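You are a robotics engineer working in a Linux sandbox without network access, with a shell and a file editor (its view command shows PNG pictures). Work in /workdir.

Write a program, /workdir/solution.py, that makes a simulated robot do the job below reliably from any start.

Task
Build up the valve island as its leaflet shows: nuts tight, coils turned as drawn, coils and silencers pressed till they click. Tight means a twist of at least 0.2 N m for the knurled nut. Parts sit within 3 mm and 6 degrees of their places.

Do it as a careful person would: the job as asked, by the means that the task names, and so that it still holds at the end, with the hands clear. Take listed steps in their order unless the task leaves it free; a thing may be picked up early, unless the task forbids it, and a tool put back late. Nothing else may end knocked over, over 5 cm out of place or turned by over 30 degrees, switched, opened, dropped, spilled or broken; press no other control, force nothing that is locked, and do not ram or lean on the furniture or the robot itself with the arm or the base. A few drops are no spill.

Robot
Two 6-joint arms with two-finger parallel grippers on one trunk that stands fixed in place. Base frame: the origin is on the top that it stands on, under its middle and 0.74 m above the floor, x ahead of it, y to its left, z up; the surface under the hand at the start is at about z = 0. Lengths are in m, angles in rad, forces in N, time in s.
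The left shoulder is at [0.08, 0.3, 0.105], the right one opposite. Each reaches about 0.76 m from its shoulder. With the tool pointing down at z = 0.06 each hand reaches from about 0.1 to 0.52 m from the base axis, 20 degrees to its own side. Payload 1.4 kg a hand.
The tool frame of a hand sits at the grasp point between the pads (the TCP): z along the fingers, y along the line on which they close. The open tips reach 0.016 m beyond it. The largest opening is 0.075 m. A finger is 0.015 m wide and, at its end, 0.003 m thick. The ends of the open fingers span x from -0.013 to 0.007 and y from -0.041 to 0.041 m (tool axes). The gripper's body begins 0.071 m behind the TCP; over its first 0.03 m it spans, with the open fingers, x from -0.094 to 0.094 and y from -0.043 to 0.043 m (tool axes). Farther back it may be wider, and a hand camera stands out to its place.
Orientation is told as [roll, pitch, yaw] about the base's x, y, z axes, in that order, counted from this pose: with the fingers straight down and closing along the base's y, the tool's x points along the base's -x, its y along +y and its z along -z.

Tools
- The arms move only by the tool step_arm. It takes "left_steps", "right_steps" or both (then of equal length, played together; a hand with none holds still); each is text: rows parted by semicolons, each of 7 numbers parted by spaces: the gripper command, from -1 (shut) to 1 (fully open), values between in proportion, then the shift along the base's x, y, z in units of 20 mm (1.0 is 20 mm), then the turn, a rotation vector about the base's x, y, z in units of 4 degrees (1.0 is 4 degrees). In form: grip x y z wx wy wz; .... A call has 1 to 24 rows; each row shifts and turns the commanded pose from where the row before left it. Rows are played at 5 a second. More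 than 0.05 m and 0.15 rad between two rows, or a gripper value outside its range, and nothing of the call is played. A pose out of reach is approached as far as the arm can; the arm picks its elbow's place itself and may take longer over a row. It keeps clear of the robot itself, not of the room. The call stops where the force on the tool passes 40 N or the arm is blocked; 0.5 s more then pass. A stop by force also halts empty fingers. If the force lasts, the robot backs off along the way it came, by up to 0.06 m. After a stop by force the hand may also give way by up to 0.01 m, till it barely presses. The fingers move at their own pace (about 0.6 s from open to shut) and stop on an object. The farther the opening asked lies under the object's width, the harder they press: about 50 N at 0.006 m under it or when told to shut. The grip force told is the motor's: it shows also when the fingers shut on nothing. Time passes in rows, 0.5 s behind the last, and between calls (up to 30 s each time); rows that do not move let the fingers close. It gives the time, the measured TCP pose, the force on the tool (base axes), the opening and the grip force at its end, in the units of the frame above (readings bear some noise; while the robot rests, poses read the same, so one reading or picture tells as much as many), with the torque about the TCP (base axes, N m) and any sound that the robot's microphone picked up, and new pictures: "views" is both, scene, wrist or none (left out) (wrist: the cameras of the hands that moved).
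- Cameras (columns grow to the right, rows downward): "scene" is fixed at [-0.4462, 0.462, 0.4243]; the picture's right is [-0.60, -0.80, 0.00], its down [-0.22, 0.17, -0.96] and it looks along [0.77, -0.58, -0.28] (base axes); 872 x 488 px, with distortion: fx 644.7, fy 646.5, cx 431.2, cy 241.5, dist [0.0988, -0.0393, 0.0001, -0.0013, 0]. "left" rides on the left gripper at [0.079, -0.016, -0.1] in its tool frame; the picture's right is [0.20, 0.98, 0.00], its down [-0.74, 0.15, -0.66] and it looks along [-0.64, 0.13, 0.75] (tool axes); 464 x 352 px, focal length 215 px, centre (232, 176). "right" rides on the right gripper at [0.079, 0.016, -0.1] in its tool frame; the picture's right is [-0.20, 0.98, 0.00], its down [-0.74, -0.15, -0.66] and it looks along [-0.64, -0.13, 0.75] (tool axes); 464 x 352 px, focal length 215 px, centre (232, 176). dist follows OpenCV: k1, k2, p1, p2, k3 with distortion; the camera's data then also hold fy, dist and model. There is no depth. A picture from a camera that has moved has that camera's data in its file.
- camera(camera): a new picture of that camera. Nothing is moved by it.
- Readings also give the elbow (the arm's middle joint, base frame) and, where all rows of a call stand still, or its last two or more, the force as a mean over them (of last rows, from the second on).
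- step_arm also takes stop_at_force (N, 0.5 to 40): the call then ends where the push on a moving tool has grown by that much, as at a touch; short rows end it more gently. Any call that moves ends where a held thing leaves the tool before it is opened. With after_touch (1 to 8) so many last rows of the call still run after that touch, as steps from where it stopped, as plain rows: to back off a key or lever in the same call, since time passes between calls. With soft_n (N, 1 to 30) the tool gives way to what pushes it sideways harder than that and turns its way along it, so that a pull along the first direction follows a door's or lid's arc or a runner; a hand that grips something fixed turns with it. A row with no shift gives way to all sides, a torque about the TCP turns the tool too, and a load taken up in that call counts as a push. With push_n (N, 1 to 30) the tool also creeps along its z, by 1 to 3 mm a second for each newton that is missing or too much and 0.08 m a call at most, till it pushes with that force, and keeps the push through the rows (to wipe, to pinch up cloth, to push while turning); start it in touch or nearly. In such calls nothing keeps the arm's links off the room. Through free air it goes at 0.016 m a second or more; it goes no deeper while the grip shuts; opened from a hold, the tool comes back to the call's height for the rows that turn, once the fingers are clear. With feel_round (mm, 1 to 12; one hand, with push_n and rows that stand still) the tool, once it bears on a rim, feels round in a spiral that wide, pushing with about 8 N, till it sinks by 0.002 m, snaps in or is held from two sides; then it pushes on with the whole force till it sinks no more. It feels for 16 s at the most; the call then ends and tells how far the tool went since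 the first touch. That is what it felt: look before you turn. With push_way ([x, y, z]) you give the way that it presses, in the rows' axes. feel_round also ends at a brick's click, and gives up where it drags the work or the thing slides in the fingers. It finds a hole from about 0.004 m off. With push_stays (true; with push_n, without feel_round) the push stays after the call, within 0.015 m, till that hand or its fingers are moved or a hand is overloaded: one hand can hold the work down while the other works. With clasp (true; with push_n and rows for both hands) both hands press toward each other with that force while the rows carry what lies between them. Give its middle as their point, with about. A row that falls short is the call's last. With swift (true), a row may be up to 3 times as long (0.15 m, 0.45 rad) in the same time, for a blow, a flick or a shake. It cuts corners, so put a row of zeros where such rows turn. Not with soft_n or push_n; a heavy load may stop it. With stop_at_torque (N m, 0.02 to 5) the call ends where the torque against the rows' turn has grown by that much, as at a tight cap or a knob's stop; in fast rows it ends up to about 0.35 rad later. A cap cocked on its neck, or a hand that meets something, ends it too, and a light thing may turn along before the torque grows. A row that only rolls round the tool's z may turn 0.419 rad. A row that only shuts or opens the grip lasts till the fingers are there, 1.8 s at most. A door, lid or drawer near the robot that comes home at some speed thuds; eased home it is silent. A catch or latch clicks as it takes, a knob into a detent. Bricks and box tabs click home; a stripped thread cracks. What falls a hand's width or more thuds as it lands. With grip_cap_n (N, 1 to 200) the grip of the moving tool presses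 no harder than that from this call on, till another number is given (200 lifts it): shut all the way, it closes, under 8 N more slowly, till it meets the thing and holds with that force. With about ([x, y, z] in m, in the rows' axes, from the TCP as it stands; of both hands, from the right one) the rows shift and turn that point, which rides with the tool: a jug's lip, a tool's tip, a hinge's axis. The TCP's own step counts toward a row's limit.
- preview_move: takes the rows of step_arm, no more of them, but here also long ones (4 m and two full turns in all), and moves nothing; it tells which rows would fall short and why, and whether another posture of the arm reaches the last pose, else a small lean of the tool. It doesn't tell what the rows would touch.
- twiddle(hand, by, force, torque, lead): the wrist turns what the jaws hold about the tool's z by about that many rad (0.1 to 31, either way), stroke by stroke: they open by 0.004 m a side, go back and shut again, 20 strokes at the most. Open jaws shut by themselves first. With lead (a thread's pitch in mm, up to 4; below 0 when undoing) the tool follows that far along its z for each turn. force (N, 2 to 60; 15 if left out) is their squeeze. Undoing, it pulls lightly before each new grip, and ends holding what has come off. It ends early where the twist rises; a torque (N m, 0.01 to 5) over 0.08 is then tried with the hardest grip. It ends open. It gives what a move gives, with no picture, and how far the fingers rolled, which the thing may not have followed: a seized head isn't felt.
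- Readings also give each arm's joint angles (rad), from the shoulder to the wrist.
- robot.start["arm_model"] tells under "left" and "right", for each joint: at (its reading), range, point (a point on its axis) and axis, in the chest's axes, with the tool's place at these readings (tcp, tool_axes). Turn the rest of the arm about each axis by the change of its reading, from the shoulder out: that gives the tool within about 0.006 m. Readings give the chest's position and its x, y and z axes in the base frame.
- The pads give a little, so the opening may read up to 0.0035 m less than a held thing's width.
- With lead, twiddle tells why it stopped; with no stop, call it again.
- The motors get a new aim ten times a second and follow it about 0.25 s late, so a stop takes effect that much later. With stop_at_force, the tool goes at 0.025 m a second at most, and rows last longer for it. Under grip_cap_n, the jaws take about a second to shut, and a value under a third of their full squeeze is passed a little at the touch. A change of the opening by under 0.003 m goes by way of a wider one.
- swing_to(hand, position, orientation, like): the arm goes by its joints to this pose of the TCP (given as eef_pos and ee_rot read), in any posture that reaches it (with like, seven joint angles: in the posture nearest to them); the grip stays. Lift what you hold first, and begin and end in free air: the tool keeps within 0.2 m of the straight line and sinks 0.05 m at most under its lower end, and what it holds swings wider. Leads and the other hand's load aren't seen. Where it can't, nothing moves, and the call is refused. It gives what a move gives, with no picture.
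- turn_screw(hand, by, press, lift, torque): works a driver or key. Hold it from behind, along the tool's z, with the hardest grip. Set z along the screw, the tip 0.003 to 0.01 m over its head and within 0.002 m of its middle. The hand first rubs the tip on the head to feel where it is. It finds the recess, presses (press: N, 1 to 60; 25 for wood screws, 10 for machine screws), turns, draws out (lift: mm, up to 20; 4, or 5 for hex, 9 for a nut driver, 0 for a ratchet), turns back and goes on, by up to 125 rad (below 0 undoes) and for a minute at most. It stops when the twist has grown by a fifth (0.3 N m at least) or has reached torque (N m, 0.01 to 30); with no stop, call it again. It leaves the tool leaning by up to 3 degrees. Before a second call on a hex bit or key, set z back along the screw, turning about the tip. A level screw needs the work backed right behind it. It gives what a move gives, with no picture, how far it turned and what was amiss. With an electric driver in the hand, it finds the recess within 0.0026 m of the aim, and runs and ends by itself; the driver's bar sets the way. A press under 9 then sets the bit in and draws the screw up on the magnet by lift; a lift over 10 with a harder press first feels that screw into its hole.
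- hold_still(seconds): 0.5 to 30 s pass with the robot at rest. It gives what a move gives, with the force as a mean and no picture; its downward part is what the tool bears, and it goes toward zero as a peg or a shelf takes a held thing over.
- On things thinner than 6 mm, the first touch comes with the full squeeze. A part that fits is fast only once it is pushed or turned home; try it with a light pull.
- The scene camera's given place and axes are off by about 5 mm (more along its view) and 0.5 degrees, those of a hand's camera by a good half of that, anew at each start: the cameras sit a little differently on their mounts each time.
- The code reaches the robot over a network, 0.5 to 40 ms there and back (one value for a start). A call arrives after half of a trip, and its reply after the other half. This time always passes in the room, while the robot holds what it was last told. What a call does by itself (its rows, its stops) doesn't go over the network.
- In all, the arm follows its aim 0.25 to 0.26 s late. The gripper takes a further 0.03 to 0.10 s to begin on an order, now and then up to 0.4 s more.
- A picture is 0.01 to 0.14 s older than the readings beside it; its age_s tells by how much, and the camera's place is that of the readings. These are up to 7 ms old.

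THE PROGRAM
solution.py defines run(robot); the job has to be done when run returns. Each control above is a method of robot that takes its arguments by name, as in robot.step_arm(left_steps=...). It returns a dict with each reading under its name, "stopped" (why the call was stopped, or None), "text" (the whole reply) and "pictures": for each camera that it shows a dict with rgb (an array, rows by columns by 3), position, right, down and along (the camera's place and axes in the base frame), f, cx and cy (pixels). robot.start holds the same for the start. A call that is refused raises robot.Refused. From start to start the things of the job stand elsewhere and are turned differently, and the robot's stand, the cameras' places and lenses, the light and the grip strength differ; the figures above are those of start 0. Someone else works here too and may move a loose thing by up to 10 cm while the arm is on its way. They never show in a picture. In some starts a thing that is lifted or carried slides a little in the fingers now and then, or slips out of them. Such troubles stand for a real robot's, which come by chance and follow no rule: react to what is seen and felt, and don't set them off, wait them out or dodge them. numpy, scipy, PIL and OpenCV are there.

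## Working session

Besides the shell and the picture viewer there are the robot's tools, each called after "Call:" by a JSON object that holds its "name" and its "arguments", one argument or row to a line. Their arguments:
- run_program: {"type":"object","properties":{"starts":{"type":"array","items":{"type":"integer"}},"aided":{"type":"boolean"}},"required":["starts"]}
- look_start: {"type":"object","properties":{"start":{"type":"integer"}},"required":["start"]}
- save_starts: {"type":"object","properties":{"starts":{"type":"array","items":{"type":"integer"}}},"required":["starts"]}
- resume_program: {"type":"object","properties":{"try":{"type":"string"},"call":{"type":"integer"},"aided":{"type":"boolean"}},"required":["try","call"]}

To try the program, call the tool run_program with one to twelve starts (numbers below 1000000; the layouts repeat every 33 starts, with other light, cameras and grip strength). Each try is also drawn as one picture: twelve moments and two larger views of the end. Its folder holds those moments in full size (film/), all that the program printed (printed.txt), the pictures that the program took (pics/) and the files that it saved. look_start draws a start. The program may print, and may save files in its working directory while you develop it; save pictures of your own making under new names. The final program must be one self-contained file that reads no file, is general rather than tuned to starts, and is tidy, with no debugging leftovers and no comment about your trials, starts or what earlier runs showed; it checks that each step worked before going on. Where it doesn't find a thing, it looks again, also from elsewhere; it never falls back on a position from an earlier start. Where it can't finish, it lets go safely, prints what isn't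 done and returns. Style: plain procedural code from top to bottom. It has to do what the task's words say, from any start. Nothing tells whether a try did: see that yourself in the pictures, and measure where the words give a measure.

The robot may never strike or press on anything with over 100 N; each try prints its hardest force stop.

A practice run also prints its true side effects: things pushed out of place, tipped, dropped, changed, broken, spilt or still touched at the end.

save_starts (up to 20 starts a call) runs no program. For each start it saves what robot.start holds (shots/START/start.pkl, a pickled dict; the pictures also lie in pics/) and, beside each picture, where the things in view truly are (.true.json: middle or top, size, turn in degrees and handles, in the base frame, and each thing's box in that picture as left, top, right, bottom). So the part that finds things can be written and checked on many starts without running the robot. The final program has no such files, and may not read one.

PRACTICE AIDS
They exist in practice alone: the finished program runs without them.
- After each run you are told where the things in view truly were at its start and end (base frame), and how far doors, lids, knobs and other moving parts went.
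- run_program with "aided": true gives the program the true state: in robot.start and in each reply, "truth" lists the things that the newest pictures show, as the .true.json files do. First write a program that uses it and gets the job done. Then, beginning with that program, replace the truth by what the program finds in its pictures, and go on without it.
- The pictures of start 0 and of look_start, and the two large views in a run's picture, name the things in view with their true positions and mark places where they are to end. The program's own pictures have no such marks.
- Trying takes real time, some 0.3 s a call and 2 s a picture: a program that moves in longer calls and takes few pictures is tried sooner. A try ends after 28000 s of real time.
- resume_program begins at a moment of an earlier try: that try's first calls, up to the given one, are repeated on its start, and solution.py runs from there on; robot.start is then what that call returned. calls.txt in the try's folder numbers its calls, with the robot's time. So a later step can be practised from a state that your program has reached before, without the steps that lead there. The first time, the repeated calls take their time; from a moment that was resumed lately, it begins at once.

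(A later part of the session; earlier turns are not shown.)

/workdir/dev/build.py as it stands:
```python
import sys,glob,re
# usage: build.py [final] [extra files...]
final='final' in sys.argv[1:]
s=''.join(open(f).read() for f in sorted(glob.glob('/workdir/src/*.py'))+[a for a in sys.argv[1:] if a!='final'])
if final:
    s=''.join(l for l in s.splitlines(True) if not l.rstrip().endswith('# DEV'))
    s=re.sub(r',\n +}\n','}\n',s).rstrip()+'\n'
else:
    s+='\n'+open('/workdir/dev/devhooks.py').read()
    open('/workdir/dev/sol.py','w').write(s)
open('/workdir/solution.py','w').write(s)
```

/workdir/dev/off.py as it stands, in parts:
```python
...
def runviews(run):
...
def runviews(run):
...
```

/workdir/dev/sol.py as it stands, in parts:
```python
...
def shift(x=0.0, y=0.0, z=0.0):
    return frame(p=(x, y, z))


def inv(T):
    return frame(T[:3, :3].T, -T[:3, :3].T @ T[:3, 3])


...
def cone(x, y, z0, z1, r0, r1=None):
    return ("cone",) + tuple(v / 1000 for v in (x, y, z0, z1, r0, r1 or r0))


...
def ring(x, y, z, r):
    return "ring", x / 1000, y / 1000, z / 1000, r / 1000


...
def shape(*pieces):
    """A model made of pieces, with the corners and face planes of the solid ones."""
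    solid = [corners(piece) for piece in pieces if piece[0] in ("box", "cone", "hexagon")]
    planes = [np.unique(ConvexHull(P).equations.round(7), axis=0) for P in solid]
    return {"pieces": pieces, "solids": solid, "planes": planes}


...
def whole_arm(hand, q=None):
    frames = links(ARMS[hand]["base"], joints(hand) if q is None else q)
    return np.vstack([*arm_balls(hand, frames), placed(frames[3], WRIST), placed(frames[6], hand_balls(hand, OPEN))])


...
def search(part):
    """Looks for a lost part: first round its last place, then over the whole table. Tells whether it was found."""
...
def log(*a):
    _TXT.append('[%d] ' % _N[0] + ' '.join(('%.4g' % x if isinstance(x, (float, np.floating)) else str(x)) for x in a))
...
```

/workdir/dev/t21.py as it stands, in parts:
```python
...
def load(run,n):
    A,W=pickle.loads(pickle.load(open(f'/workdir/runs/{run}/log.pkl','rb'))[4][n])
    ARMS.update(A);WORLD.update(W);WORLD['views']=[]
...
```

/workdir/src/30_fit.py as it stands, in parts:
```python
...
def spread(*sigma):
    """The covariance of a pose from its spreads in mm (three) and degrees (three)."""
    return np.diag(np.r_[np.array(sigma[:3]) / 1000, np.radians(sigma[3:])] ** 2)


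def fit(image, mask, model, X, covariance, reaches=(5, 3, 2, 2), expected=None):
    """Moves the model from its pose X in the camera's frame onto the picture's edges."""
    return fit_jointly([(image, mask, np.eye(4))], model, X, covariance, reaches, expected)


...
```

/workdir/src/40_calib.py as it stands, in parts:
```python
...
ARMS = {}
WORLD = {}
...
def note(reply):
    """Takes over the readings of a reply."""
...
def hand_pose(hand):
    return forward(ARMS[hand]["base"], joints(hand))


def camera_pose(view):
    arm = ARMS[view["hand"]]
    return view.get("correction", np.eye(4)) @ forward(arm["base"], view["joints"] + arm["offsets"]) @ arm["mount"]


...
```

```bash
cd /workdir/dev; cat t20.py; cat > t27.py <<'E'
import cv2,sys,numpy as np
ims=[]
for f in sys.argv[1:]:
    im=cv2.imread(f);g=(im[...,1]>200)&(im[...,0]<90)&(im[...,2]<90)|(im[...,1]<90)&(im[...,0]>190)&(im[...,2]>190)
    y,x=np.nonzero(g);c=(float(np.median(x)),float(np.median(y))) if len(x) else (464,352)
    ims.append(cv2.putText(cv2.resize(cv2.getRectSubPix(im,(160,160),c),None,fx=2,fy=2,interpolation=cv2.INTER_CUBIC),f.split('/')[-1][1:5],(5,15),0,.6,(0,255,0),2))
while len(ims)%4: ims.append(ims[0]*0)
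cv2.imwrite('/tmp/m.png',np.vstack([np.hstack(ims[i:i+4]) for i in range(0,len(ims),4)]))
E
python3 t27.py ../runs/019_start11/v01{84,86,88,90}_again.jpg ../runs/019_start12/v025{0,2,4,6}_again.jpg ../runs/019_start5/v022{5,7,9}_again.jpg ../runs/019_start13/v0345_again.jpg
```

```text
import cv2,numpy as np,sys
x0,y0,w=map(int,sys.argv[1:4])
ims=[cv2.putText(cv2.resize(cv2.imread(f)[y0:y0+w,x0:x0+w],(400,400),interpolation=cv2.INTER_CUBIC),f[-16:],(5,15),0,.5,(0,255,255)) for f in sys.argv[4:]]
while len(ims)%4: ims.append(ims[0]*0)
cv2.imwrite('/tmp/m.png',np.vstack([np.hstack(ims[i:i+4]) for i in range(0,len(ims),4)]))
```

View /tmp/m.png

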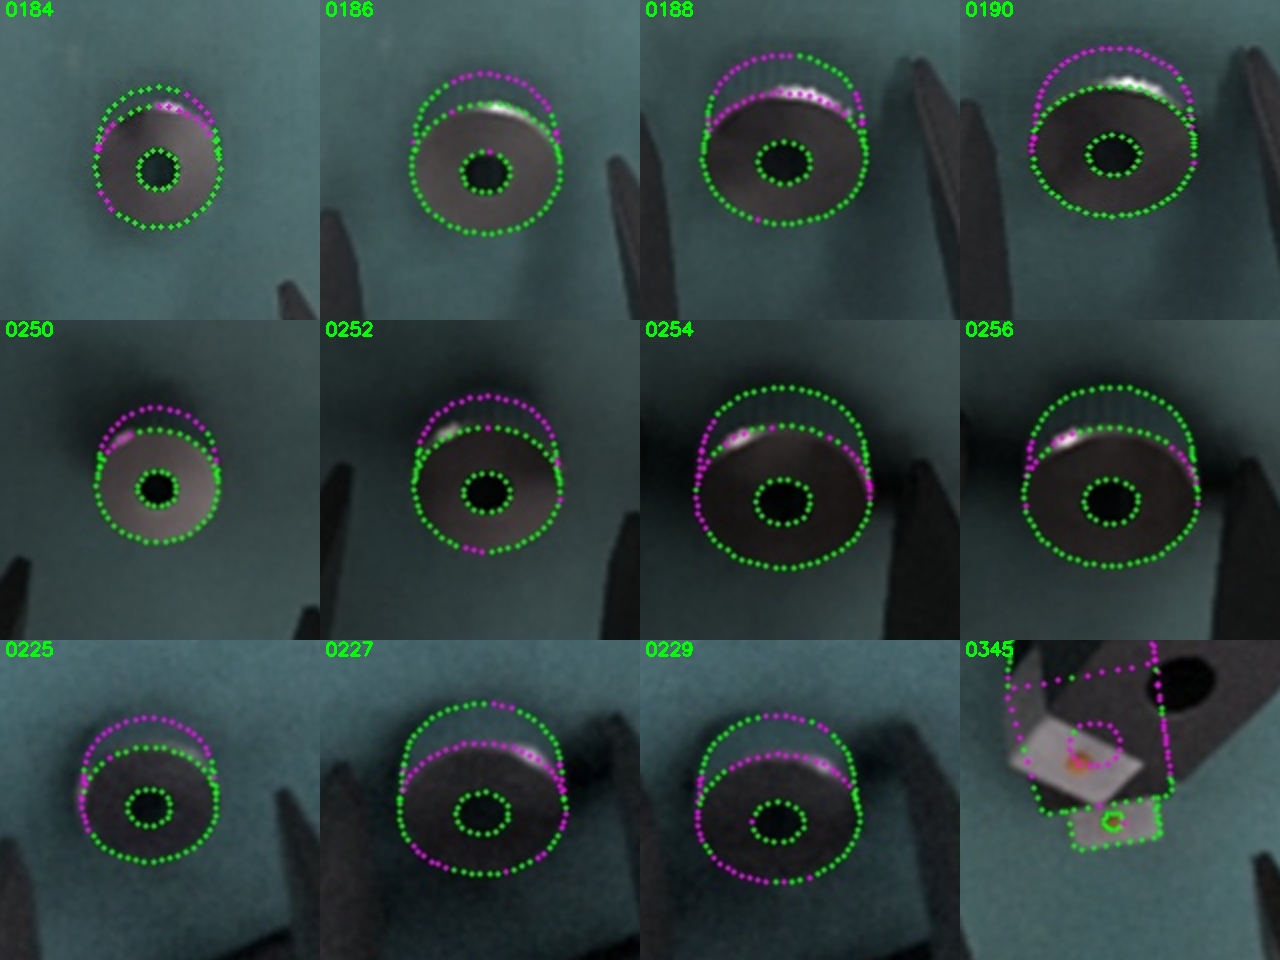

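```bash
cd /workdir/dev; python3 build.py; cat > t28.py <<'E'
from off import *
import re,glob,sys
# collects the close views of loose parts: (run, kind, [(call, image, mask, camera)], pose, table-z of other kinds)
out=[]
for run in sorted(glob.glob('/workdir/runs/01[489]_*')):
    run=run.split('/')[-1];st,V=runviews(run);S=pickle.load(open(f'/workdir/runs/{run}/log.pkl','rb'))[4];cur=None
    for l in open(f'/workdir/runs/{run}/log.txt'):
        if not l.startswith('['): continue
        n=int(l.split(']')[0][1:])
        if ' MOVE ' in l:
            kind=l.split()[2];p=np.array(re.search(r'from \[([^\]]*)\]',l).group(1).split(),float)/1e3
            cur=dict(run=run,kind=kind,place=p,views=[],held=[]);out.append(cur)
        if cur and cur['kind']=='nut' and (' again ' in l or '  held ' in l) and n in V:
            v=V[n];cur['views' if ' again ' in l else 'held'].append((n,v['rgb'],v['mask'],camera_pose(v),ARMS[v['hand']]['mount']))
pickle.dump([o for o in out if o['kind']=='nut' and len(o['views'])>2],open('t28.pkl','wb'));print(len(out))
E
OMP_NUM_THREADS=1 timeout 500 python3 t28.py
cat > t29.py <<'E'
from off import *
D=pickle.load(open('t28.pkl','rb'));print(len(D))
for r0,r1,z0,z1,rh in ((13.05,13.05,4.6,15.8,4.15),(13.05,12.7,4.6,16,4.15),(13.05,12.5,4.6,16,4.15),(13.05,12.3,4.6,16,4.15),(13.05,12.5,5.2,16,4.15),(13.05,12.5,4.0,16,4.15),(13.05,12.5,4.6,16,4.0),(13.05,12.0,4.6,16,4.0)):
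    model=shape(cone(0,0,0,z0,7.4),cone(0,0,z0,z1,r0,r1),ring(0,0,16,rh));Z=[];SC=[]
    for o in D:
        z=[];P=shift(*o['place'][:2])
        for n,rgb,mask,C,_ in o['views'][:3]:
            im=cv2.GaussianBlur(rgb.astype(np.float32),(0,0),.6);ray=P[:3,3]-C[:3,3]
            starts=[(shift(*(by*ray)),(4,3,2,2)) for by in (0,-.03,.03)]+[(shift(x,y),(7,5,3,2,2)) for x in(-.006,0,.006) for y in(-.006,0,.006)][:9*(not z)]
            f=max((fit(im,mask,model,inv(C)@s@P,spread(8,8,6,.5,.5,10),r,inv(C)@shift(*P[:2,3])) for s,r in starts),key=lambda f:f['score'])
            P=shift(*(C@f['pose'])[:3,3]);z.append(P[2,3]*1e3);SC.append(f['score'])
        Z.append(z)
    Z=np.array(Z);print(r0,r1,z0,z1,rh,'dz',np.median(Z,0).round(1),'sd',Z.std(0).round(1),'within %.2f'%np.sqrt(Z.var(1,ddof=1).mean()),'score %.3f min %.2f'%(np.mean(SC),np.percentile(SC,3)),flush=True)
E
OMP_NUM_THREADS=1 timeout 500 python3 t29.py
```

```text
254
77
13.05 13.05 4.6 15.8 4.15 dz [-2.9 -1.8  0.3] sd [3.5 3.5 3.2] within 2.27 score 0.766 min 0.63
13.05 12.7 4.6 16 4.15 dz [-0.1  0.   0.8] sd [2.9 2.9 3. ] within 1.37 score 0.805 min 0.67
13.05 12.5 4.6 16 4.15 dz [1.6 1.7 1.3] sd [2.9 2.8 2.9] within 1.09 score 0.806 min 0.67
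13.05 12.3 4.6 16 4.15 dz [3.3 2.9 2.1] sd [2.8 2.8 2.9] within 1.27 score 0.803 min 0.66
13.05 12.5 5.2 16 4.15 dz [1.7 1.9 2.1] sd [2.8 2.8 3. ] within 1.15 score 0.804 min 0.65
13.05 12.5 4.0 16 4.15 dz [1.4 1.1 0.9] sd [2.8 2.8 2.9] within 1.10 score 0.802 min 0.67
13.05 12.5 4.6 16 4.0 dz [1.8 1.8 1.4] sd [2.8 2.8 2.9] within 1.06 score 0.811 min 0.69
13.05 12.0 4.6 16 4.0 dz [6.2 5.4 4. ] sd [2.9 2.9 2.9] within 1.61 score 0.784 min 0.63
```

```bash
cd /workdir/dev; for k in valve coil silencer nut; do cat ../runs/019_*/log.txt | grep "again $k" | awk -v k=$k '{for(i=1;i<=NF;i++){if($i=="dz") z=$(i+1); if($i=="score") s=$(i+1)} if(s>0.6){n++;a+=z;b+=z*z}} END{print k,n,a/n,sqrt(b/n-a*a/n/n)}'; done
sed -i 's/^for r0,r1,z0,z1,rh in .*/for r0,r1,z0,z1,rh in ((13.05,12.55,4.6,16,4.05),(12.55,12.55,4.2,16,4.05),(12.8,12.55,4.4,16,4.05),(12.8,12.6,4.6,16,4.0),(12.8,12.55,4.6,16,3.9)):/' t29.py; OMP_NUM_THREADS=1 timeout 500 python3 t29.py
```

```text
valve 69 0.98943 3.08385
coil 60 -0.186698 2.06568
silencer 60 -0.257636 1.61142
nut 67 -1.19382 2.38756
77
13.05 12.55 4.6 16 4.05 dz [1.3 1.4 1.3] sd [2.8 2.8 2.9] within 1.08 score 0.811 min 0.69
12.55 12.55 4.2 16 4.05 dz [1.9 1.8 2.2] sd [3.1 3.  3.1] within 1.39 score 0.782 min 0.63
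12.8 12.55 4.4 16 4.05 dz [1.5 1.7 1.8] sd [2.9 2.8 3. ] within 1.29 score 0.802 min 0.68
12.8 12.6 4.6 16 4.0 dz [1.1 1.4 1.9] sd [3. 3. 3.] within 1.37 score 0.793 min 0.66
12.8 12.55 4.6 16 3.9 dz [1.8 1.9 2. ] sd [2.9 2.9 3. ] within 1.33 score 0.795 min 0.67
```

```bash
cd /workdir; grep -n "other arm" runs/01[489]*/log.txt | cut -c1-260; cd dev; cat > t30.py <<'E'
from t21 import *
np.set_printoptions(precision=3,suppress=True)
st,L,A,W,S=pickle.load(open('/workdir/runs/019_start10/log.pkl','rb'))
ARMS.update(A);WORLD.update(W)
for n,name,kw,r in L:
    if 'other arm' in r.get('text',''):
        if 'left_eef_pos' in r: note(r)
        a,b=whole_arm('left'),whole_arm('right');G=cdist(a[:,:3],b[:,:3])-a[:,3:]-b[:,3];i,j=np.unravel_index(G.argmin(),G.shape)
        print(n,name,G.min(),a[i],b[j],hand_pose('left')[:3,3],hand_pose('right')[:3,3],list(kw.values())[0][-60:])
E
timeout 100 python3 t30.py
```

```text
runs/014_start0/log.txt:144:[164]    <preview_move> {'right hand would fall short': 'row 3, 4, 5, 6 (row 3: the arm would meet the other arm; short by 0.107 m and 0.175 rad; no clear posture reaches the last pose from here; it does with the tool turned by [0.0
runs/014_start0/log.txt:224:[224]    <preview_move> {'right hand would fall short': 'row 1, 2, 3, 4, 5, 6 (row 1: the arm would meet the other arm; short by 0.012 m and 0.035 rad; no clear posture reaches the last pose from here; it does with the tool turned b
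runs/014_start0/log.txt:225:[225]    <preview_move> {'right hand would fall short': 'row 1, 2, 3, 4, 5, 6 (row 1: the arm would meet the other arm; short by 0.039 m and 0.157 rad; no clear posture reaches the last pose from here; it does with the tool turned b
runs/014_start1/log.txt:741:[633]    <preview_move> {'left hand would fall short': 'row 3, 4, 5, 6 (row 3: the arm would meet the other arm; short by 0.133 m and 0.175 rad; no clear posture reaches the last pose from here)'}
runs/014_start3/log.txt:162:[158]    <preview_move> {'right hand would fall short': 'row 3, 4, 5, 6 (row 3: the arm would meet the other arm; short by 0.075 m and 0.105 rad; no clear posture reaches the last pose from here; it does with the tool turned by [0.5
runs/014_start3/log.txt:202:[188]    <preview_move> {'left hand would fall short': 'row 1, 2, 3, 4, 5, 6 (row 1: the arm would meet the other arm; short by 0.082 m and 0.192 rad; no clear posture reaches the last pose from here)'}
runs/014_start3/log.txt:203:[189]    <preview_move> {'left hand would fall short': 'row 1, 2, 3, 4, 5, 6 (row 1: the arm would meet the other arm; short by 0.087 m and 0.192 rad; no clear posture reaches the last pose from here)'}
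runs/014_start3/log.txt:222:[207]    <preview_move> {'left hand would fall short': 'row 2, 3, 4, 5, 6 (row 2: the arm would meet the other arm; short by 0.1 m and 0.175 rad; another posture of the arm reaches the last pose)'}
runs/014_start3/log.txt:223:[208]    <preview_move> {'left hand would fall short': 'row 2, 3, 4, 5, 6 (row 2: the arm would meet the other arm; short by 0.097 m and 0.175 rad; another posture of the arm reaches the last pose)'}
runs/014_start3/log.txt:241:[225]    <preview_move> {'left hand would fall short': 'row 2, 3, 4, 5, 6 (row 2: the arm would meet the other arm; short by 0.055 m and 0.105 rad; no clear posture reaches the last pose from here)'}
runs/014_start3/log.txt:242:[226]    <preview_move> {'left hand would fall short': 'row 2, 3, 4, 5, 6 (row 2: the arm would meet the other arm; short by 0.057 m and 0.105 rad; no clear posture reaches the last pose from here)'}
runs/014_start3/log.txt:260:[243]    <preview_move> {'left hand would fall short': 'row 2, 3, 4, 5, 6 (row 2: the arm would meet the other arm; short by 0.007 m and 0.017 rad; no clear posture reaches the last pose from here)'}
runs/014_start3/log.txt:261:[244]    <preview_move> {'left hand would fall short': 'row 2, 3, 4, 5, 6 (row 2: the arm would meet the other arm; short by 0.015 m and 0.035 rad; no clear posture reaches the last pose from here)'}
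runs/014_start3/log.txt:279:[261]    <preview_move> {'left hand would fall short': 'row 2, 3, 4, 5, 6 (row 2: the arm would meet the other arm; short by 0.097 m and 0.175 rad; another posture of the arm reaches the last pose)'}
runs/014_start3/log.txt:280:[262]    <preview_move> {'left hand would fall short': 'row 2, 3, 4, 5, 6 (row 2: the arm would meet the other arm; short by 0.103 m and 0.192 rad; another posture of the arm reaches the last pose)'}
runs/014_start3/log.txt:299:[280]    <preview_move> {'left hand would fall short': 'row 3, 4, 5, 6 (row 3: the arm would meet the other arm; short by 0.202 m and 0.297 rad; no clear posture reaches the last pose from here)'}
runs/014_start3/log.txt:300:[281]    <preview_move> {'left hand would fall short': 'row 3, 4, 5, 6 (row 3: the arm would meet the other arm; short by 0.197 m and 0.332 rad; no clear posture reaches the last pose from here; it does with the tool turned by [-0.3
runs/014_start3/log.txt:319:[299]    <preview_move> {'left hand would fall short': 'row 3, 4, 5, 6 (row 3: the arm would meet the other arm; short by 0.209 m and 0.314 rad; no clear posture reaches the last pose from here)'}
runs/014_start3/log.txt:320:[300]    <preview_move> {'left hand would fall short': 'row 2, 3, 4, 5, 6 (row 2: the arm would meet the other arm; short by 0.009 m and 0.017 rad; no clear posture reaches the last pose from here)'}
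runs/014_start3/log.txt:455:[410]    <preview_move> {'left hand would fall short': 'row 2, 3, 4, 5, 6 (row 2: the arm would meet the other arm; short by 0.03 m and 0.052 rad; no clear posture reaches the last pose from here)'}
runs/014_start3/log.txt:456:[411]    <preview_move> {'left hand would fall short': 'row 2, 3, 4, 5, 6 (row 2: the arm would meet the other arm; short by 0.046 m and 0.087 rad; no clear posture reaches the last pose from here)'}
runs/014_start3/log.txt:457:[412]    <preview_move> {'left hand would fall short': 'row 2, 3, 4, 5, 6 (row 2: the arm would meet the other arm; short by 0.064 m and 0.14 rad; no clear posture reaches the last pose from here)'}
runs/014_start3/log.txt:478:[432]    <preview_move> {'left hand would fall short': 'row 4, 5, 6 (row 4: the arm would meet the other arm; short by 0.027 m and 0.0 rad; another posture of the arm reaches the last pose)'}
runs/014_start3/log.txt:482:[436]    <preview_move> {'left hand would fall short': 'row 4, 5, 6 (row 4: the arm would meet the other arm; short by 0.039 m and 0.0 rad; no clear posture reaches the last pose from here; it does with the tool turned by [-0.192, 0
runs/014_start3/log.txt:483:[437]    <preview_move> {'left hand would fall short': 'row 4, 5, 6 (row 4: the arm would meet the other arm; short by 0.021 m and 0.0 rad; another posture of the arm reaches the last pose)'}
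runs/014_start3/log.txt:489:[443]    <preview_move> {'left hand would fall short': 'row 4, 5, 6 (row 4: the arm would meet the other arm; short by 0.037 m and 0.0 rad; no clear posture reaches the last pose from here; it does with the tool turned by [-0.192, 0
runs/014_start3/log.txt:491:[445]    <preview_move> {'left hand would fall short': 'row 3, 4, 5, 6 (row 3: the arm would meet the other arm; short by 0.01 m and 0.017 rad; no clear posture reaches the last pose from here; it does with the tool turned by [-0.15
runs/014_start3/log.txt:492:[446]    <preview_move> {'left hand would fall short': 'row 3, 4, 5, 6 (row 3: the arm would meet the other arm; short by 0.017 m and 0.035 rad; no clear posture reaches the last pose from here; it does with the tool turned by [-0.4
runs/014_start3/log.txt:493:[447]    <preview_move> {'left hand would fall short': 'row 3, 4, 5, 6 (row 3: the arm would meet the other arm; short by 0.026 m and 0.035 rad; no clear posture reaches the last pose from here; it does with the tool turned by [-0.4
runs/014_start3/log.txt:494:[448]    <preview_move> {'left hand would fall short': 'row 3, 4, 5, 6 (row 3: the arm would meet the other arm; short by 0.038 m and 0.035 rad; no clear posture reaches the last pose from here; it does with the tool turned by [-0.3
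runs/014_start3/log.txt:642:[567]    <preview_move> {'left hand would fall short': 'row 3, 4, 5, 6 (row 3: the arm would meet the other arm; short by 0.01 m and 0.017 rad; no clear posture reaches the last pose from here; it does with the tool turned by [-0.26
runs/014_start9/log.txt:235:[235]    <preview_move> {'right hand would fall short': 'row 2, 3, 4, 5, 6 (row 2: the arm would meet the other arm; short by 0.028 m and 0.087 rad; no clear posture reaches the last pose from here)'}
runs/014_start9/log.txt:236:[236]    <preview_move> {'right hand would fall short': 'row 3, 4, 5, 6 (row 3: the arm would meet the other arm; short by 0.026 m and 0.07 rad; no clear posture reaches the last pose from here)'}
runs/014_start9/log.txt:237:[237]    <preview_move> {'right hand would fall short': 'row 2, 3, 4, 5, 6 (row 2: the arm would meet the other arm; short by 0.045 m and 0.157 rad; another posture of the arm reaches the last pose)'}
runs/014_start9/log.txt:238:[238]    <preview_move> {'right hand would fall short': 'row 2, 3, 4, 5, 6 (row 2: the arm would meet the other arm; short by 0.052 m and 0.209 rad; another posture of the arm reaches the last pose)'}
runs/014_start9/log.txt:239:[239]    <preview_move> {'right hand would fall short': 'row 2, 3, 4, 5, 6 (row 2: the arm would meet the other arm; short by 0.059 m and 0.279 rad; another posture of the arm reaches the last pose)'}
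runs/014_start9/log.txt:240:[240]    <preview_move> {'right hand would fall short': 'row 3, 4, 5, 6 (row 3: the arm would meet the other arm; short by 0.023 m and 0.052 rad; no clear posture reaches the last pose from here)'}
runs/014_start9/log.txt:243:[243]    <preview_move> {'right hand would fall short': 'row 3, 4, 5, 6 (row 3: the arm would meet the other arm; short by 0.017 m and 0.035 rad; no clear posture reaches the last pose from here)'}
runs/014_start9/log.txt:244:[244]    <preview_move> {'right hand would fall short': 'row 3, 4, 5, 6 (row 3: the arm would meet the other arm; short by 0.011 m and 0.017 rad; no clear posture reaches the last pose from here)'}
runs/014_start9/log.txt:793:[739]    <preview_move> {'left hand would fall short': 'row 3, 4, 5, 6 (row 3: the arm would meet the other arm; short by 0.045 m and 0.035 rad; no clear posture reaches the last pose from here; it does with the tool turned by [-0.4
runs/014_start9/log.txt:801:[747]    <preview_move> {'left hand would fall short': 'row 3, 4, 5, 6 (row 3: the arm would meet the other arm; short by 0.137 m and 0.593 rad; no clear posture reaches the last pose from here)'}
runs/014_start9/log.txt:808:[754]    <preview_move> {'left hand would fall short': 'row 3, 4, 5, 6 (row 3: the arm would meet the other arm; short by 0.081 m and 0.175 rad; no clear posture reaches the last pose from here)'}
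runs/014_start9/log.txt:810:[756]    <preview_move> {'left hand would fall short': 'row 3, 4, 5, 6 (row 3: the arm would meet the other arm; short by 0.081 m and 0.157 rad; no clear posture reaches the last pose from here)'}
runs/014_start9/log.txt:812:[758]    <preview_move> {'left hand would fall short': 'row 3, 4, 5, 6 (row 3: the arm would meet the other arm; short by 0.08 m and 0.209 rad; no clear posture reaches the last pose from here)'}
runs/014_start9/log.txt:815:[761]    <preview_move> {'left hand would fall short': 'row 3, 4, 5, 6 (row 3: the arm would meet the other arm; short by 0.041 m and 0.035 rad; no clear posture reaches the last pose from here; it does with the tool turned by [-0.4
runs/014_start9/log.txt:818:[764]    <preview_move> {'left hand would fall short': 'row 3, 4, 5, 6 (row 3: the arm would meet the other arm; short by 0.042 m and 0.052 rad; no clear posture reaches the last pose from here; it does with the tool turned by [-0.4
runs/014_start9/log.txt:820:[766]    <preview_move> {'left hand would fall short': 'row 3, 4, 5, 6 (row 3: the arm would meet the other arm; short by 0.138 m and 0.628 rad; no clear posture reaches the last pose from here)'}
runs/014_start9/log.txt:821:[767]    <preview_move> {'left hand would fall short': 'row 3, 4, 5, 6 (row 3: the arm would meet the other arm; short by 0.081 m and 0.087 rad; no clear posture reaches the last pose from here)'}
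runs/014_start9/log.txt:822:[768]    <preview_move> {'left hand would fall short': 'row 3, 4, 5, 6 (row 3: the arm would meet the other arm; short by 0.071 m and 0.244 rad; no clear posture reaches the last pose from here)'}
runs/014_start9/log.txt:824:[770]    <preview_move> {'left hand would fall short': 'row 3, 4, 5, 6 (row 3: the arm would meet the other arm; short by 0.079 m and 0.052 rad; no clear posture reaches the last pose from here)'}
runs/014_start9/log.txt:825:[771]    <preview_move> {'left hand would fall short': 'row 3, 4, 5, 6 (row 3: the arm would meet the other arm; short by 0.127 m and 0.559 rad; no clear posture reaches the last pose from here)'}
runs/014_start9/log.txt:827:[773]    <preview_move> {'left hand would fall short': 'row 3, 4, 5, 6 (row 3: the arm would meet the other arm; short by 0.07 m and 0.244 rad; no clear posture reaches the last pose from here)'}
runs/014_start9/log.txt:828:[774]    <preview_move> {'left hand would fall short': 'row 3, 4, 5, 6 (row 3: the arm would meet the other arm; short by 0.079 m and 0.052 rad; no clear posture reaches the last pose from here)'}
runs/014_start9/log.txt:829:[775]    <preview_move> {'left hand would fall short': 'row 3, 4, 5, 6 (row 3: the arm would meet the other arm; short by 0.069 m and 0.279 rad; no clear posture reaches the last pose from here)'}
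runs/014_start9/log.txt:836:[782]    <preview_move> {'left hand would fall short': 'row 3, 4, 5, 6 (row 3: the arm would meet the other arm; short by 0.073 m and 0.035 rad; no clear posture reaches the last pose from here)'}
runs/014_start9/log.txt:838:[784]    <preview_move> {'left hand would fall short': 'row 3, 4, 5, 6 (row 3: the arm would meet the other arm; short by 0.03 m and 0.035 rad; no clear posture reaches the last pose from here; it does with the tool turned by [0.122
runs/014_start9/log.txt:840:[786]    <preview_move> {'left hand would fall short': 'row 3, 4, 5, 6 (row 3: the arm would meet the other arm; short by 0.157 m and 0.663 rad; no clear posture reaches the last pose from here)'}
runs/014_start9/log.txt:841:[787]    <preview_move> {'left hand would fall short': 'row 3, 4, 5, 6 (row 3: the arm would meet the other arm; short by 0.07 m and 0.279 rad; no clear posture reaches the last pose from here)'}
runs/014_start9/log.txt:842:[788]    <preview_move> {'left hand would fall short': 'row 3, 4, 5, 6 (row 3: the arm would meet the other arm; short by 0.028 m and 0.035 rad; no clear posture reaches the last pose from here; it does with the tool turned by [-0.4
runs/014_start9/log.txt:843:[789]    <preview_move> {'left hand would fall short': 'row 3, 4, 5, 6 (row 3: the arm would meet the other arm; short by 0.025 m and 0.035 rad; no clear posture reaches the last pose from here; it does with the tool turned by [-0.0
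runs/014_start9/log.txt:844:[790]    <preview_move> {'left hand would fall short': 'row 3, 4, 5, 6 (row 3: the arm would meet the other arm; short by 0.158 m and 0.698 rad; no clear posture reaches the last pose from here)'}
runs/014_start9/log.txt:846:[792]    <preview_move> {'left hand would fall short': 'row 3, 4, 5, 6 (row 3: the arm would meet the other arm; short by 0.036 m and 0.035 rad; no clear posture reaches the last pose from here; it does with the tool turned by [-0.3
runs/014_start9/log.txt:847:[793]    <preview_move> {'left hand would fall short': 'row 3, 4, 5, 6 (row 3: the arm would meet the other arm; short by 0.066 m and 0.035 rad; no clear posture reaches the last pose from here)'}
runs/014_start9/log.txt:848:[794]    <preview_move> {'left hand would fall short': 'row 3, 4, 5, 6 (row 3: the arm would meet the other arm; short by 0.145 m and 0.646 rad; no clear posture reaches the last pose from here)'}
< truncated lines 65-1000 >
...0.093 m and 0.541 rad; no clear posture reaches the last pose from here)'}
runs/018_start9/log.txt:307:[297]    <preview_move> {'left hand would fall short': 'row 2, 3, 4, 5, 6, 7, 8, 9, 10, 11, 12, 13, 14 (row 2: the arm would meet the other arm; short by 0.092 m and 0.524 rad; no clear posture reaches the last pose from here)'}
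runs/018_start9/log.txt:308:[298]    <preview_move> {'left hand would fall short': 'row 2, 3, 4, 5, 6, 7, 8, 9, 10, 11, 12, 13, 14 (row 2: the arm would meet the other arm; short by 0.061 m and 0.052 rad; no clear posture reaches the last pose from here; it do
runs/018_start9/log.txt:310:[300]    <preview_move> {'left hand would fall short': 'row 2, 3, 4, 5, 6, 7, 8, 9, 10, 11, 12, 13, 14 (row 2: the arm would meet the other arm; short by 0.065 m and 0.07 rad; no clear posture reaches the last pose from here; it doe
runs/018_start9/log.txt:311:[301]    <preview_move> {'left hand would fall short': 'row 2, 3, 4, 5, 6, 7, 8, 9, 10, 11, 12, 13, 14 (row 2: the arm would meet the other arm; short by 0.065 m and 0.087 rad; no clear posture reaches the last pose from here; it do
runs/018_start9/log.txt:312:[302]    <preview_move> {'left hand would fall short': 'row 2, 3, 4, 5, 6, 7, 8, 9, 10, 11, 12, 13, 14 (row 2: the arm would meet the other arm; short by 0.099 m and 0.576 rad; no clear posture reaches the last pose from here)'}
runs/018_start9/log.txt:313:[303]    <preview_move> {'left hand would fall short': 'row 2, 3, 4, 5, 6, 7, 8, 9, 10, 11, 12, 13, 14 (row 2: the arm would meet the other arm; short by 0.066 m and 0.07 rad; no clear posture reaches the last pose from here; it doe
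runs/018_start9/log.txt:314:[304]    <preview_move> {'left hand would fall short': 'row 2, 3, 4, 5, 6, 7, 8, 9, 10, 11, 12, 13, 14 (row 2: the arm would meet the other arm; short by 0.084 m and 0.506 rad; no clear posture reaches the last pose from here)'}
runs/018_start9/log.txt:315:[305]    <preview_move> {'left hand would fall short': 'row 2, 3, 4, 5, 6, 7, 8, 9, 10, 11, 12, 13, 14 (row 2: the arm would meet the other arm; short by 0.066 m and 0.052 rad; no clear posture reaches the last pose from here; it do
runs/018_start9/log.txt:316:[306]    <preview_move> {'left hand would fall short': 'row 2, 3, 4, 5, 6, 7, 8, 9, 10, 11, 12, 13, 14 (row 2: the arm would meet the other arm; short by 0.067 m and 0.052 rad; no clear posture reaches the last pose from here; it do
runs/018_start9/log.txt:323:[313]    <preview_move> {'left hand would fall short': 'row 2, 3, 4, 5, 6, 7, 8, 9, 10, 11, 12, 13, 14 (row 2: the arm would meet the other arm; short by 0.096 m and 0.436 rad; no clear posture reaches the last pose from here)'}
runs/018_start9/log.txt:333:[323]    <preview_move> {'left hand would fall short': 'row 2, 3, 4, 5, 6, 7, 8, 9, 10, 11, 12, 13, 14 (row 2: the arm would meet the other arm; short by 0.051 m and 0.035 rad; no clear posture reaches the last pose from here; it do
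runs/018_start9/log.txt:341:[331]    <preview_move> {'left hand would fall short': 'row 2, 3, 4, 5, 6, 7, 8, 9, 10, 11, 12, 13, 14 (row 2: the arm would meet the other arm; short by 0.067 m and 0.105 rad; no clear posture reaches the last pose from here; it do
runs/018_start9/log.txt:348:[338]    <preview_move> {'left hand would fall short': 'row 2, 3, 4, 5, 6, 7, 8, 9, 10, 11, 12, 13, 14 (row 2: the arm would meet the other arm; short by 0.113 m and 0.628 rad; no clear posture reaches the last pose from here)'}
runs/018_start9/log.txt:807:[723]    <preview_move> {'left hand would fall short': 'row 2, 3, 4, 5, 6, 7, 8, 9, 10, 11, 12, 13, 14 (row 2: the arm would meet the other arm; short by 0.184 m and 0.209 rad; no clear posture reaches the last pose from here; it do
runs/018_start9/log.txt:816:[732]    <preview_move> {'left hand would fall short': 'row 1, 2, 3, 4, 5, 6, 7, 8, 9, 10, 11, 12, 13, 14 (row 1: the arm would meet the other arm; short by 0.016 m and 0.122 rad; no clear posture reaches the last pose from here)'}
runs/018_start9/log.txt:828:[744]    <preview_move> {'left hand would fall short': 'row 2, 3, 4, 5, 6, 7, 8, 9, 10, 11, 12, 13, 14 (row 2: the arm would meet the other arm; short by 0.176 m and 0.175 rad; no clear posture reaches the last pose from here; it do
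runs/018_start9/log.txt:830:[746]    <preview_move> {'left hand would fall short': 'row 2, 3, 4, 5, 6, 7, 8, 9, 10, 11, 12, 13, 14 (row 2: the arm would meet the other arm; short by 0.181 m and 0.244 rad; no clear posture reaches the last pose from here; it do
runs/018_start9/log.txt:832:[748]    <preview_move> {'left hand would fall short': 'row 1, 2, 3, 4, 5, 6, 7, 8, 9, 10, 11, 12, 13, 14 (row 1: the arm would meet the other arm; short by 0.017 m and 0.14 rad; no clear posture reaches the last pose from here)'}
runs/018_start9/log.txt:835:[751]    <preview_move> {'left hand would fall short': 'row 1, 2, 3, 4, 5, 6, 7, 8, 9, 10, 11, 12, 13, 14 (row 1: the arm would meet the other arm; short by 0.032 m and 0.192 rad; no clear posture reaches the last pose from here)'}
runs/018_start9/log.txt:842:[758]    <preview_move> {'left hand would fall short': 'row 2, 3, 4, 5, 6, 7, 8, 9, 10, 11, 12, 13, 14 (row 2: the arm would meet the other arm; short by 0.182 m and 0.244 rad; no clear posture reaches the last pose from here; it do
runs/018_start9/log.txt:843:[759]    <preview_move> {'left hand would fall short': 'row 1, 2, 3, 4, 5, 6, 7, 8, 9, 10, 11, 12, 13, 14 (row 1: the arm would meet the other arm; short by 0.021 m and 0.175 rad; no clear posture reaches the last pose from here)'}
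runs/019_start10/log.txt:169:[163]    <step_arm> {'left hand out of reach, approached as far as the arm can': 'row 12 (row 12: the arm would meet the other arm; short by 0.005 m and 0.017 rad)'}
runs/019_start10/log.txt:172:[165]    <step_arm> {'left hand out of reach, approached as far as the arm can': 'row 7 (row 7: the arm would meet the other arm; short by 0.026 m and 0.052 rad)'}
runs/019_start11/log.txt:151:[154]    <preview_move> {'right hand would fall short': 'row 2, 3, 4, 5, 6, 7, 8, 9, 10, 11, 12, 13, 14 (row 2: the arm would meet the other arm; short by 0.041 m and 0.279 rad; another posture of the arm reaches the last pose)'}
runs/019_start13/log.txt:99:[119]    <preview_move> {'right hand would fall short': 'row 3, 4, 5, 6, 7, 8, 9, 10, 11, 12, 13, 14 (row 3: the arm would meet the other arm; short by 0.204 m and 0.96 rad; no clear posture reaches the last pose from here)'}
runs/019_start13/log.txt:201:[195]    <preview_move> {'right hand would fall short': 'row 1, 2, 3, 4, 5, 6, 7, 8, 9, 10, 11, 12, 13, 14 (row 1: the arm would meet the other arm; short by 0.062 m and 0.419 rad; no clear posture reaches the last pose from here)'
runs/019_start13/log.txt:202:[196]    <preview_move> {'right hand would fall short': 'row 1, 2, 3, 4, 5, 6, 7, 8, 9, 10, 11, 12, 13, 14 (row 1: the arm would meet the other arm; short by 0.053 m and 0.122 rad; no clear posture reaches the last pose from here)'
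runs/019_start13/log.txt:203:[197]    <preview_move> {'right hand would fall short': 'row 2, 3, 4, 5, 6, 7, 8, 9, 10, 11, 12, 13, 14 (row 2: the arm would meet the other arm; short by 0.048 m and 0.401 rad; no clear posture reaches the last pose from here)'}
runs/019_start13/log.txt:204:[198]    <preview_move> {'right hand would fall short': 'row 2, 3, 4, 5, 6, 7, 8, 9, 10, 11, 12, 13, 14 (row 2: the arm would meet the other arm; short by 0.042 m and 0.401 rad; no clear posture reaches the last pose from here)'}
runs/019_start13/log.txt:205:[199]    <preview_move> {'right hand would fall short': 'row 2, 3, 4, 5, 6, 7, 8, 9, 10, 11, 12, 13, 14 (row 2: the arm would meet the other arm; short by 0.033 m and 0.367 rad; no clear posture reaches the last pose from here)'}
runs/019_start13/log.txt:206:[200]    <preview_move> {'right hand would fall short': 'row 2, 3, 4, 5, 6, 7, 8, 9, 10, 11, 12, 13, 14 (row 2: the arm would meet the other arm; short by 0.021 m and 0.244 rad; no clear posture reaches the last pose from here)'}
runs/019_start13/log.txt:207:[201]    <preview_move> {'right hand would fall short': 'row 1, 2, 3, 4, 5, 6, 7, 8, 9, 10, 11, 12, 13, 14 (row 1: the arm would meet the other arm; short by 0.062 m and 0.401 rad; no clear posture reaches the last pose from here; 
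runs/019_start13/log.txt:208:[202]    <preview_move> {'right hand would fall short': 'row 2, 3, 4, 5, 6, 7, 8, 9, 10, 11, 12, 13, 14 (row 2: the arm would meet the other arm; short by 0.02 m and 0.279 rad; no clear posture reaches the last pose from here)'}
runs/019_start13/log.txt:209:[203]    <preview_move> {'right hand would fall short': 'row 1, 2, 3, 4, 5, 6, 7, 8, 9, 10, 11, 12, 13, 14 (row 1: the arm would meet the other arm; short by 0.051 m and 0.087 rad; no clear posture reaches the last pose from here)'
runs/019_start13/log.txt:210:[204]    <preview_move> {'right hand would fall short': 'row 1, 2, 3, 4, 5, 6, 7, 8, 9, 10, 11, 12, 13, 14 (row 1: the arm would meet the other arm; short by 0.053 m and 0.087 rad; no clear posture reaches the last pose from here; 
runs/019_start13/log.txt:211:[205]    <preview_move> {'right hand would fall short': 'row 2, 3, 4, 5, 6, 7, 8, 9, 10, 11, 12, 13, 14 (row 2: the arm would meet the other arm; short by 0.041 m and 0.349 rad; no clear posture reaches the last pose from here)'}
runs/019_start13/log.txt:212:[206]    <preview_move> {'right hand would fall short': 'row 2, 3, 4, 5, 6, 7, 8, 9, 10, 11, 12, 13, 14 (row 2: the arm would meet the other arm; short by 0.032 m and 0.314 rad; no clear posture reaches the last pose from here)'}
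runs/019_start13/log.txt:213:[207]    <preview_move> {'right hand would fall short': 'row 3, 4, 5, 6, 7, 8, 9, 10, 11, 12, 13, 14 (row 3: the arm would meet the other arm; short by 0.063 m and 0.681 rad; no clear posture reaches the last pose from here)'}
runs/019_start13/log.txt:214:[208]    <preview_move> {'right hand would fall short': 'row 3, 4, 5, 6, 7, 8, 9, 10, 11, 12, 13, 14 (row 3: the arm would meet the other arm; short by 0.068 m and 0.803 rad; no clear posture reaches the last pose from here)'}
runs/019_start13/log.txt:215:[209]    <preview_move> {'right hand would fall short': 'row 2, 3, 4, 5, 6, 7, 8, 9, 10, 11, 12, 13, 14 (row 2: the arm would meet the other arm; short by 0.008 m and 0.105 rad; no clear posture reaches the last pose from here)'}
runs/019_start13/log.txt:216:[210]    <preview_move> {'right hand would fall short': 'row 1, 2, 3, 4, 5, 6, 7, 8, 9, 10, 11, 12, 13, 14 (row 1: the arm would meet the other arm; short by 0.064 m and 0.454 rad; no clear posture reaches the last pose from here; 
runs/019_start13/log.txt:217:[211]    <preview_move> {'right hand would fall short': 'row 1, 2, 3, 4, 5, 6, 7, 8, 9, 10, 11, 12, 13, 14 (row 1: the arm would meet the other arm; short by 0.01 m and 0.175 rad; no clear posture reaches the last pose from here)'}
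runs/019_start13/log.txt:499:[487]    <preview_move> {'left hand would fall short': 'row 2, 3, 4, 5, 6, 7, 8, 9, 10, 11, 12, 13, 14 (row 2: the arm would meet the other arm; short by 0.036 m and 0.035 rad; another posture of the arm reaches the last pose)'}
runs/019_start13/log.txt:528:[512]    <preview_move> {'left hand would fall short': 'row 3, 4, 5, 6, 7, 8, 9, 10, 11, 12, 13, 14 (row 3: the arm would meet the other arm; short by 0.108 m and 0.122 rad; another posture of the arm reaches the last pose)'}
runs/019_start13/log.txt:529:[513]    <preview_move> {'left hand would fall short': 'row 3, 4, 5, 6, 7, 8, 9, 10, 11, 12, 13, 14 (row 3: the arm would meet the other arm; short by 0.101 m and 0.087 rad; another posture of the arm reaches the last pose)'}
runs/019_start13/log.txt:531:[515]    <preview_move> {'left hand would fall short': 'row 3, 4, 5, 6, 7, 8, 9, 10, 11, 12, 13, 14 (row 3: the arm would meet the other arm; short by 0.108 m and 0.122 rad; another posture of the arm reaches the last pose)'}
runs/019_start13/log.txt:532:[516]    <preview_move> {'left hand would fall short': 'row 3, 4, 5, 6, 7, 8, 9, 10, 11, 12, 13, 14 (row 3: the arm would meet the other arm; short by 0.101 m and 0.087 rad; another posture of the arm reaches the last pose)'}
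runs/019_start4/log.txt:241:[229]    <preview_move> {'left hand would fall short': 'row 3, 4, 5, 6, 7, 8, 9, 10, 11, 12, 13, 14 (row 3: the arm would meet the other arm; short by 0.083 m and 0.367 rad; no clear posture reaches the last pose from here; it does 
runs/019_start4/log.txt:387:[358]    <preview_move> {'right hand would fall short': 'row 2, 3, 4, 5, 6, 7, 8, 9, 10, 11, 12, 13, 14 (row 2: the arm would meet the other arm; short by 0.003 m and 0.017 rad; another posture of the arm reaches the last pose)'}
runs/019_start5/log.txt:140:[144]    <preview_move> {'right hand would fall short': 'row 1, 2, 3, 4, 5, 6, 7, 8, 9, 10, 11, 12, 13, 14 (row 1: the arm would meet the other arm; short by 0.09 m and 0.175 rad; no clear posture reaches the last pose from here)'}
runs/019_start5/log.txt:416:[370]    <preview_move> {'left hand would fall short': 'row 3, 4, 5, 6, 7, 8, 9, 10, 11, 12, 13, 14 (row 3: the arm would meet the other arm; short by 0.129 m and 0.367 rad; no clear posture reaches the last pose from here; it does 
runs/019_start5/log.txt:417:[371]    <preview_move> {'left hand would fall short': 'row 3, 4, 5, 6, 7, 8, 9, 10, 11, 12, 13, 14 (row 3: the arm would meet the other arm; short by 0.137 m and 0.384 rad; no clear posture reaches the last pose from here; it does 
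runs/019_start5/log.txt:418:[372]    <preview_move> {'left hand would fall short': 'row 3, 4, 5, 6, 7, 8, 9, 10, 11, 12, 13, 14 (row 3: the arm would meet the other arm; short by 0.146 m and 0.401 rad; no clear posture reaches the last pose from here; it does 
runs/019_start5/log.txt:421:[375]    <preview_move> {'left hand would fall short': 'row 3, 4, 5, 6, 7, 8, 9, 10, 11, 12, 13, 14 (row 3: the arm would meet the other arm; short by 0.129 m and 0.367 rad; no clear posture reaches the last pose from here; it does 
runs/019_start5/log.txt:422:[376]    <preview_move> {'left hand would fall short': 'row 3, 4, 5, 6, 7, 8, 9, 10, 11, 12, 13, 14 (row 3: the arm would meet the other arm; short by 0.137 m and 0.384 rad; no clear posture reaches the last pose from here; it does 
runs/019_start5/log.txt:423:[377]    <preview_move> {'left hand would fall short': 'row 3, 4, 5, 6, 7, 8, 9, 10, 11, 12, 13, 14 (row 3: the arm would meet the other arm; short by 0.146 m and 0.401 rad; no clear posture reaches the last pose from here; it does 
163 step_arm 0.01893367820305898 [ 0.168 -0.211  0.286  0.038] [ 0.135 -0.279  0.29   0.019] [ 0.275 -0.173  0.151] [ 0.254 -0.297  0.221] .23 1.23 -0.43 -0.11; -1.00 0.12 0.07 -1.21 1.23 -0.42 -0.16
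165 step_arm 0.021420601648344553 [ 0.169 -0.21   0.278  0.038] [ 0.135 -0.279  0.29   0.019] [ 0.284 -0.166  0.152] [ 0.254 -0.297  0.221] .29 0.62 0.26 -0.03; -1.00 -0.20 -0.22 -1.30 0.61 0.26 -0.03
```

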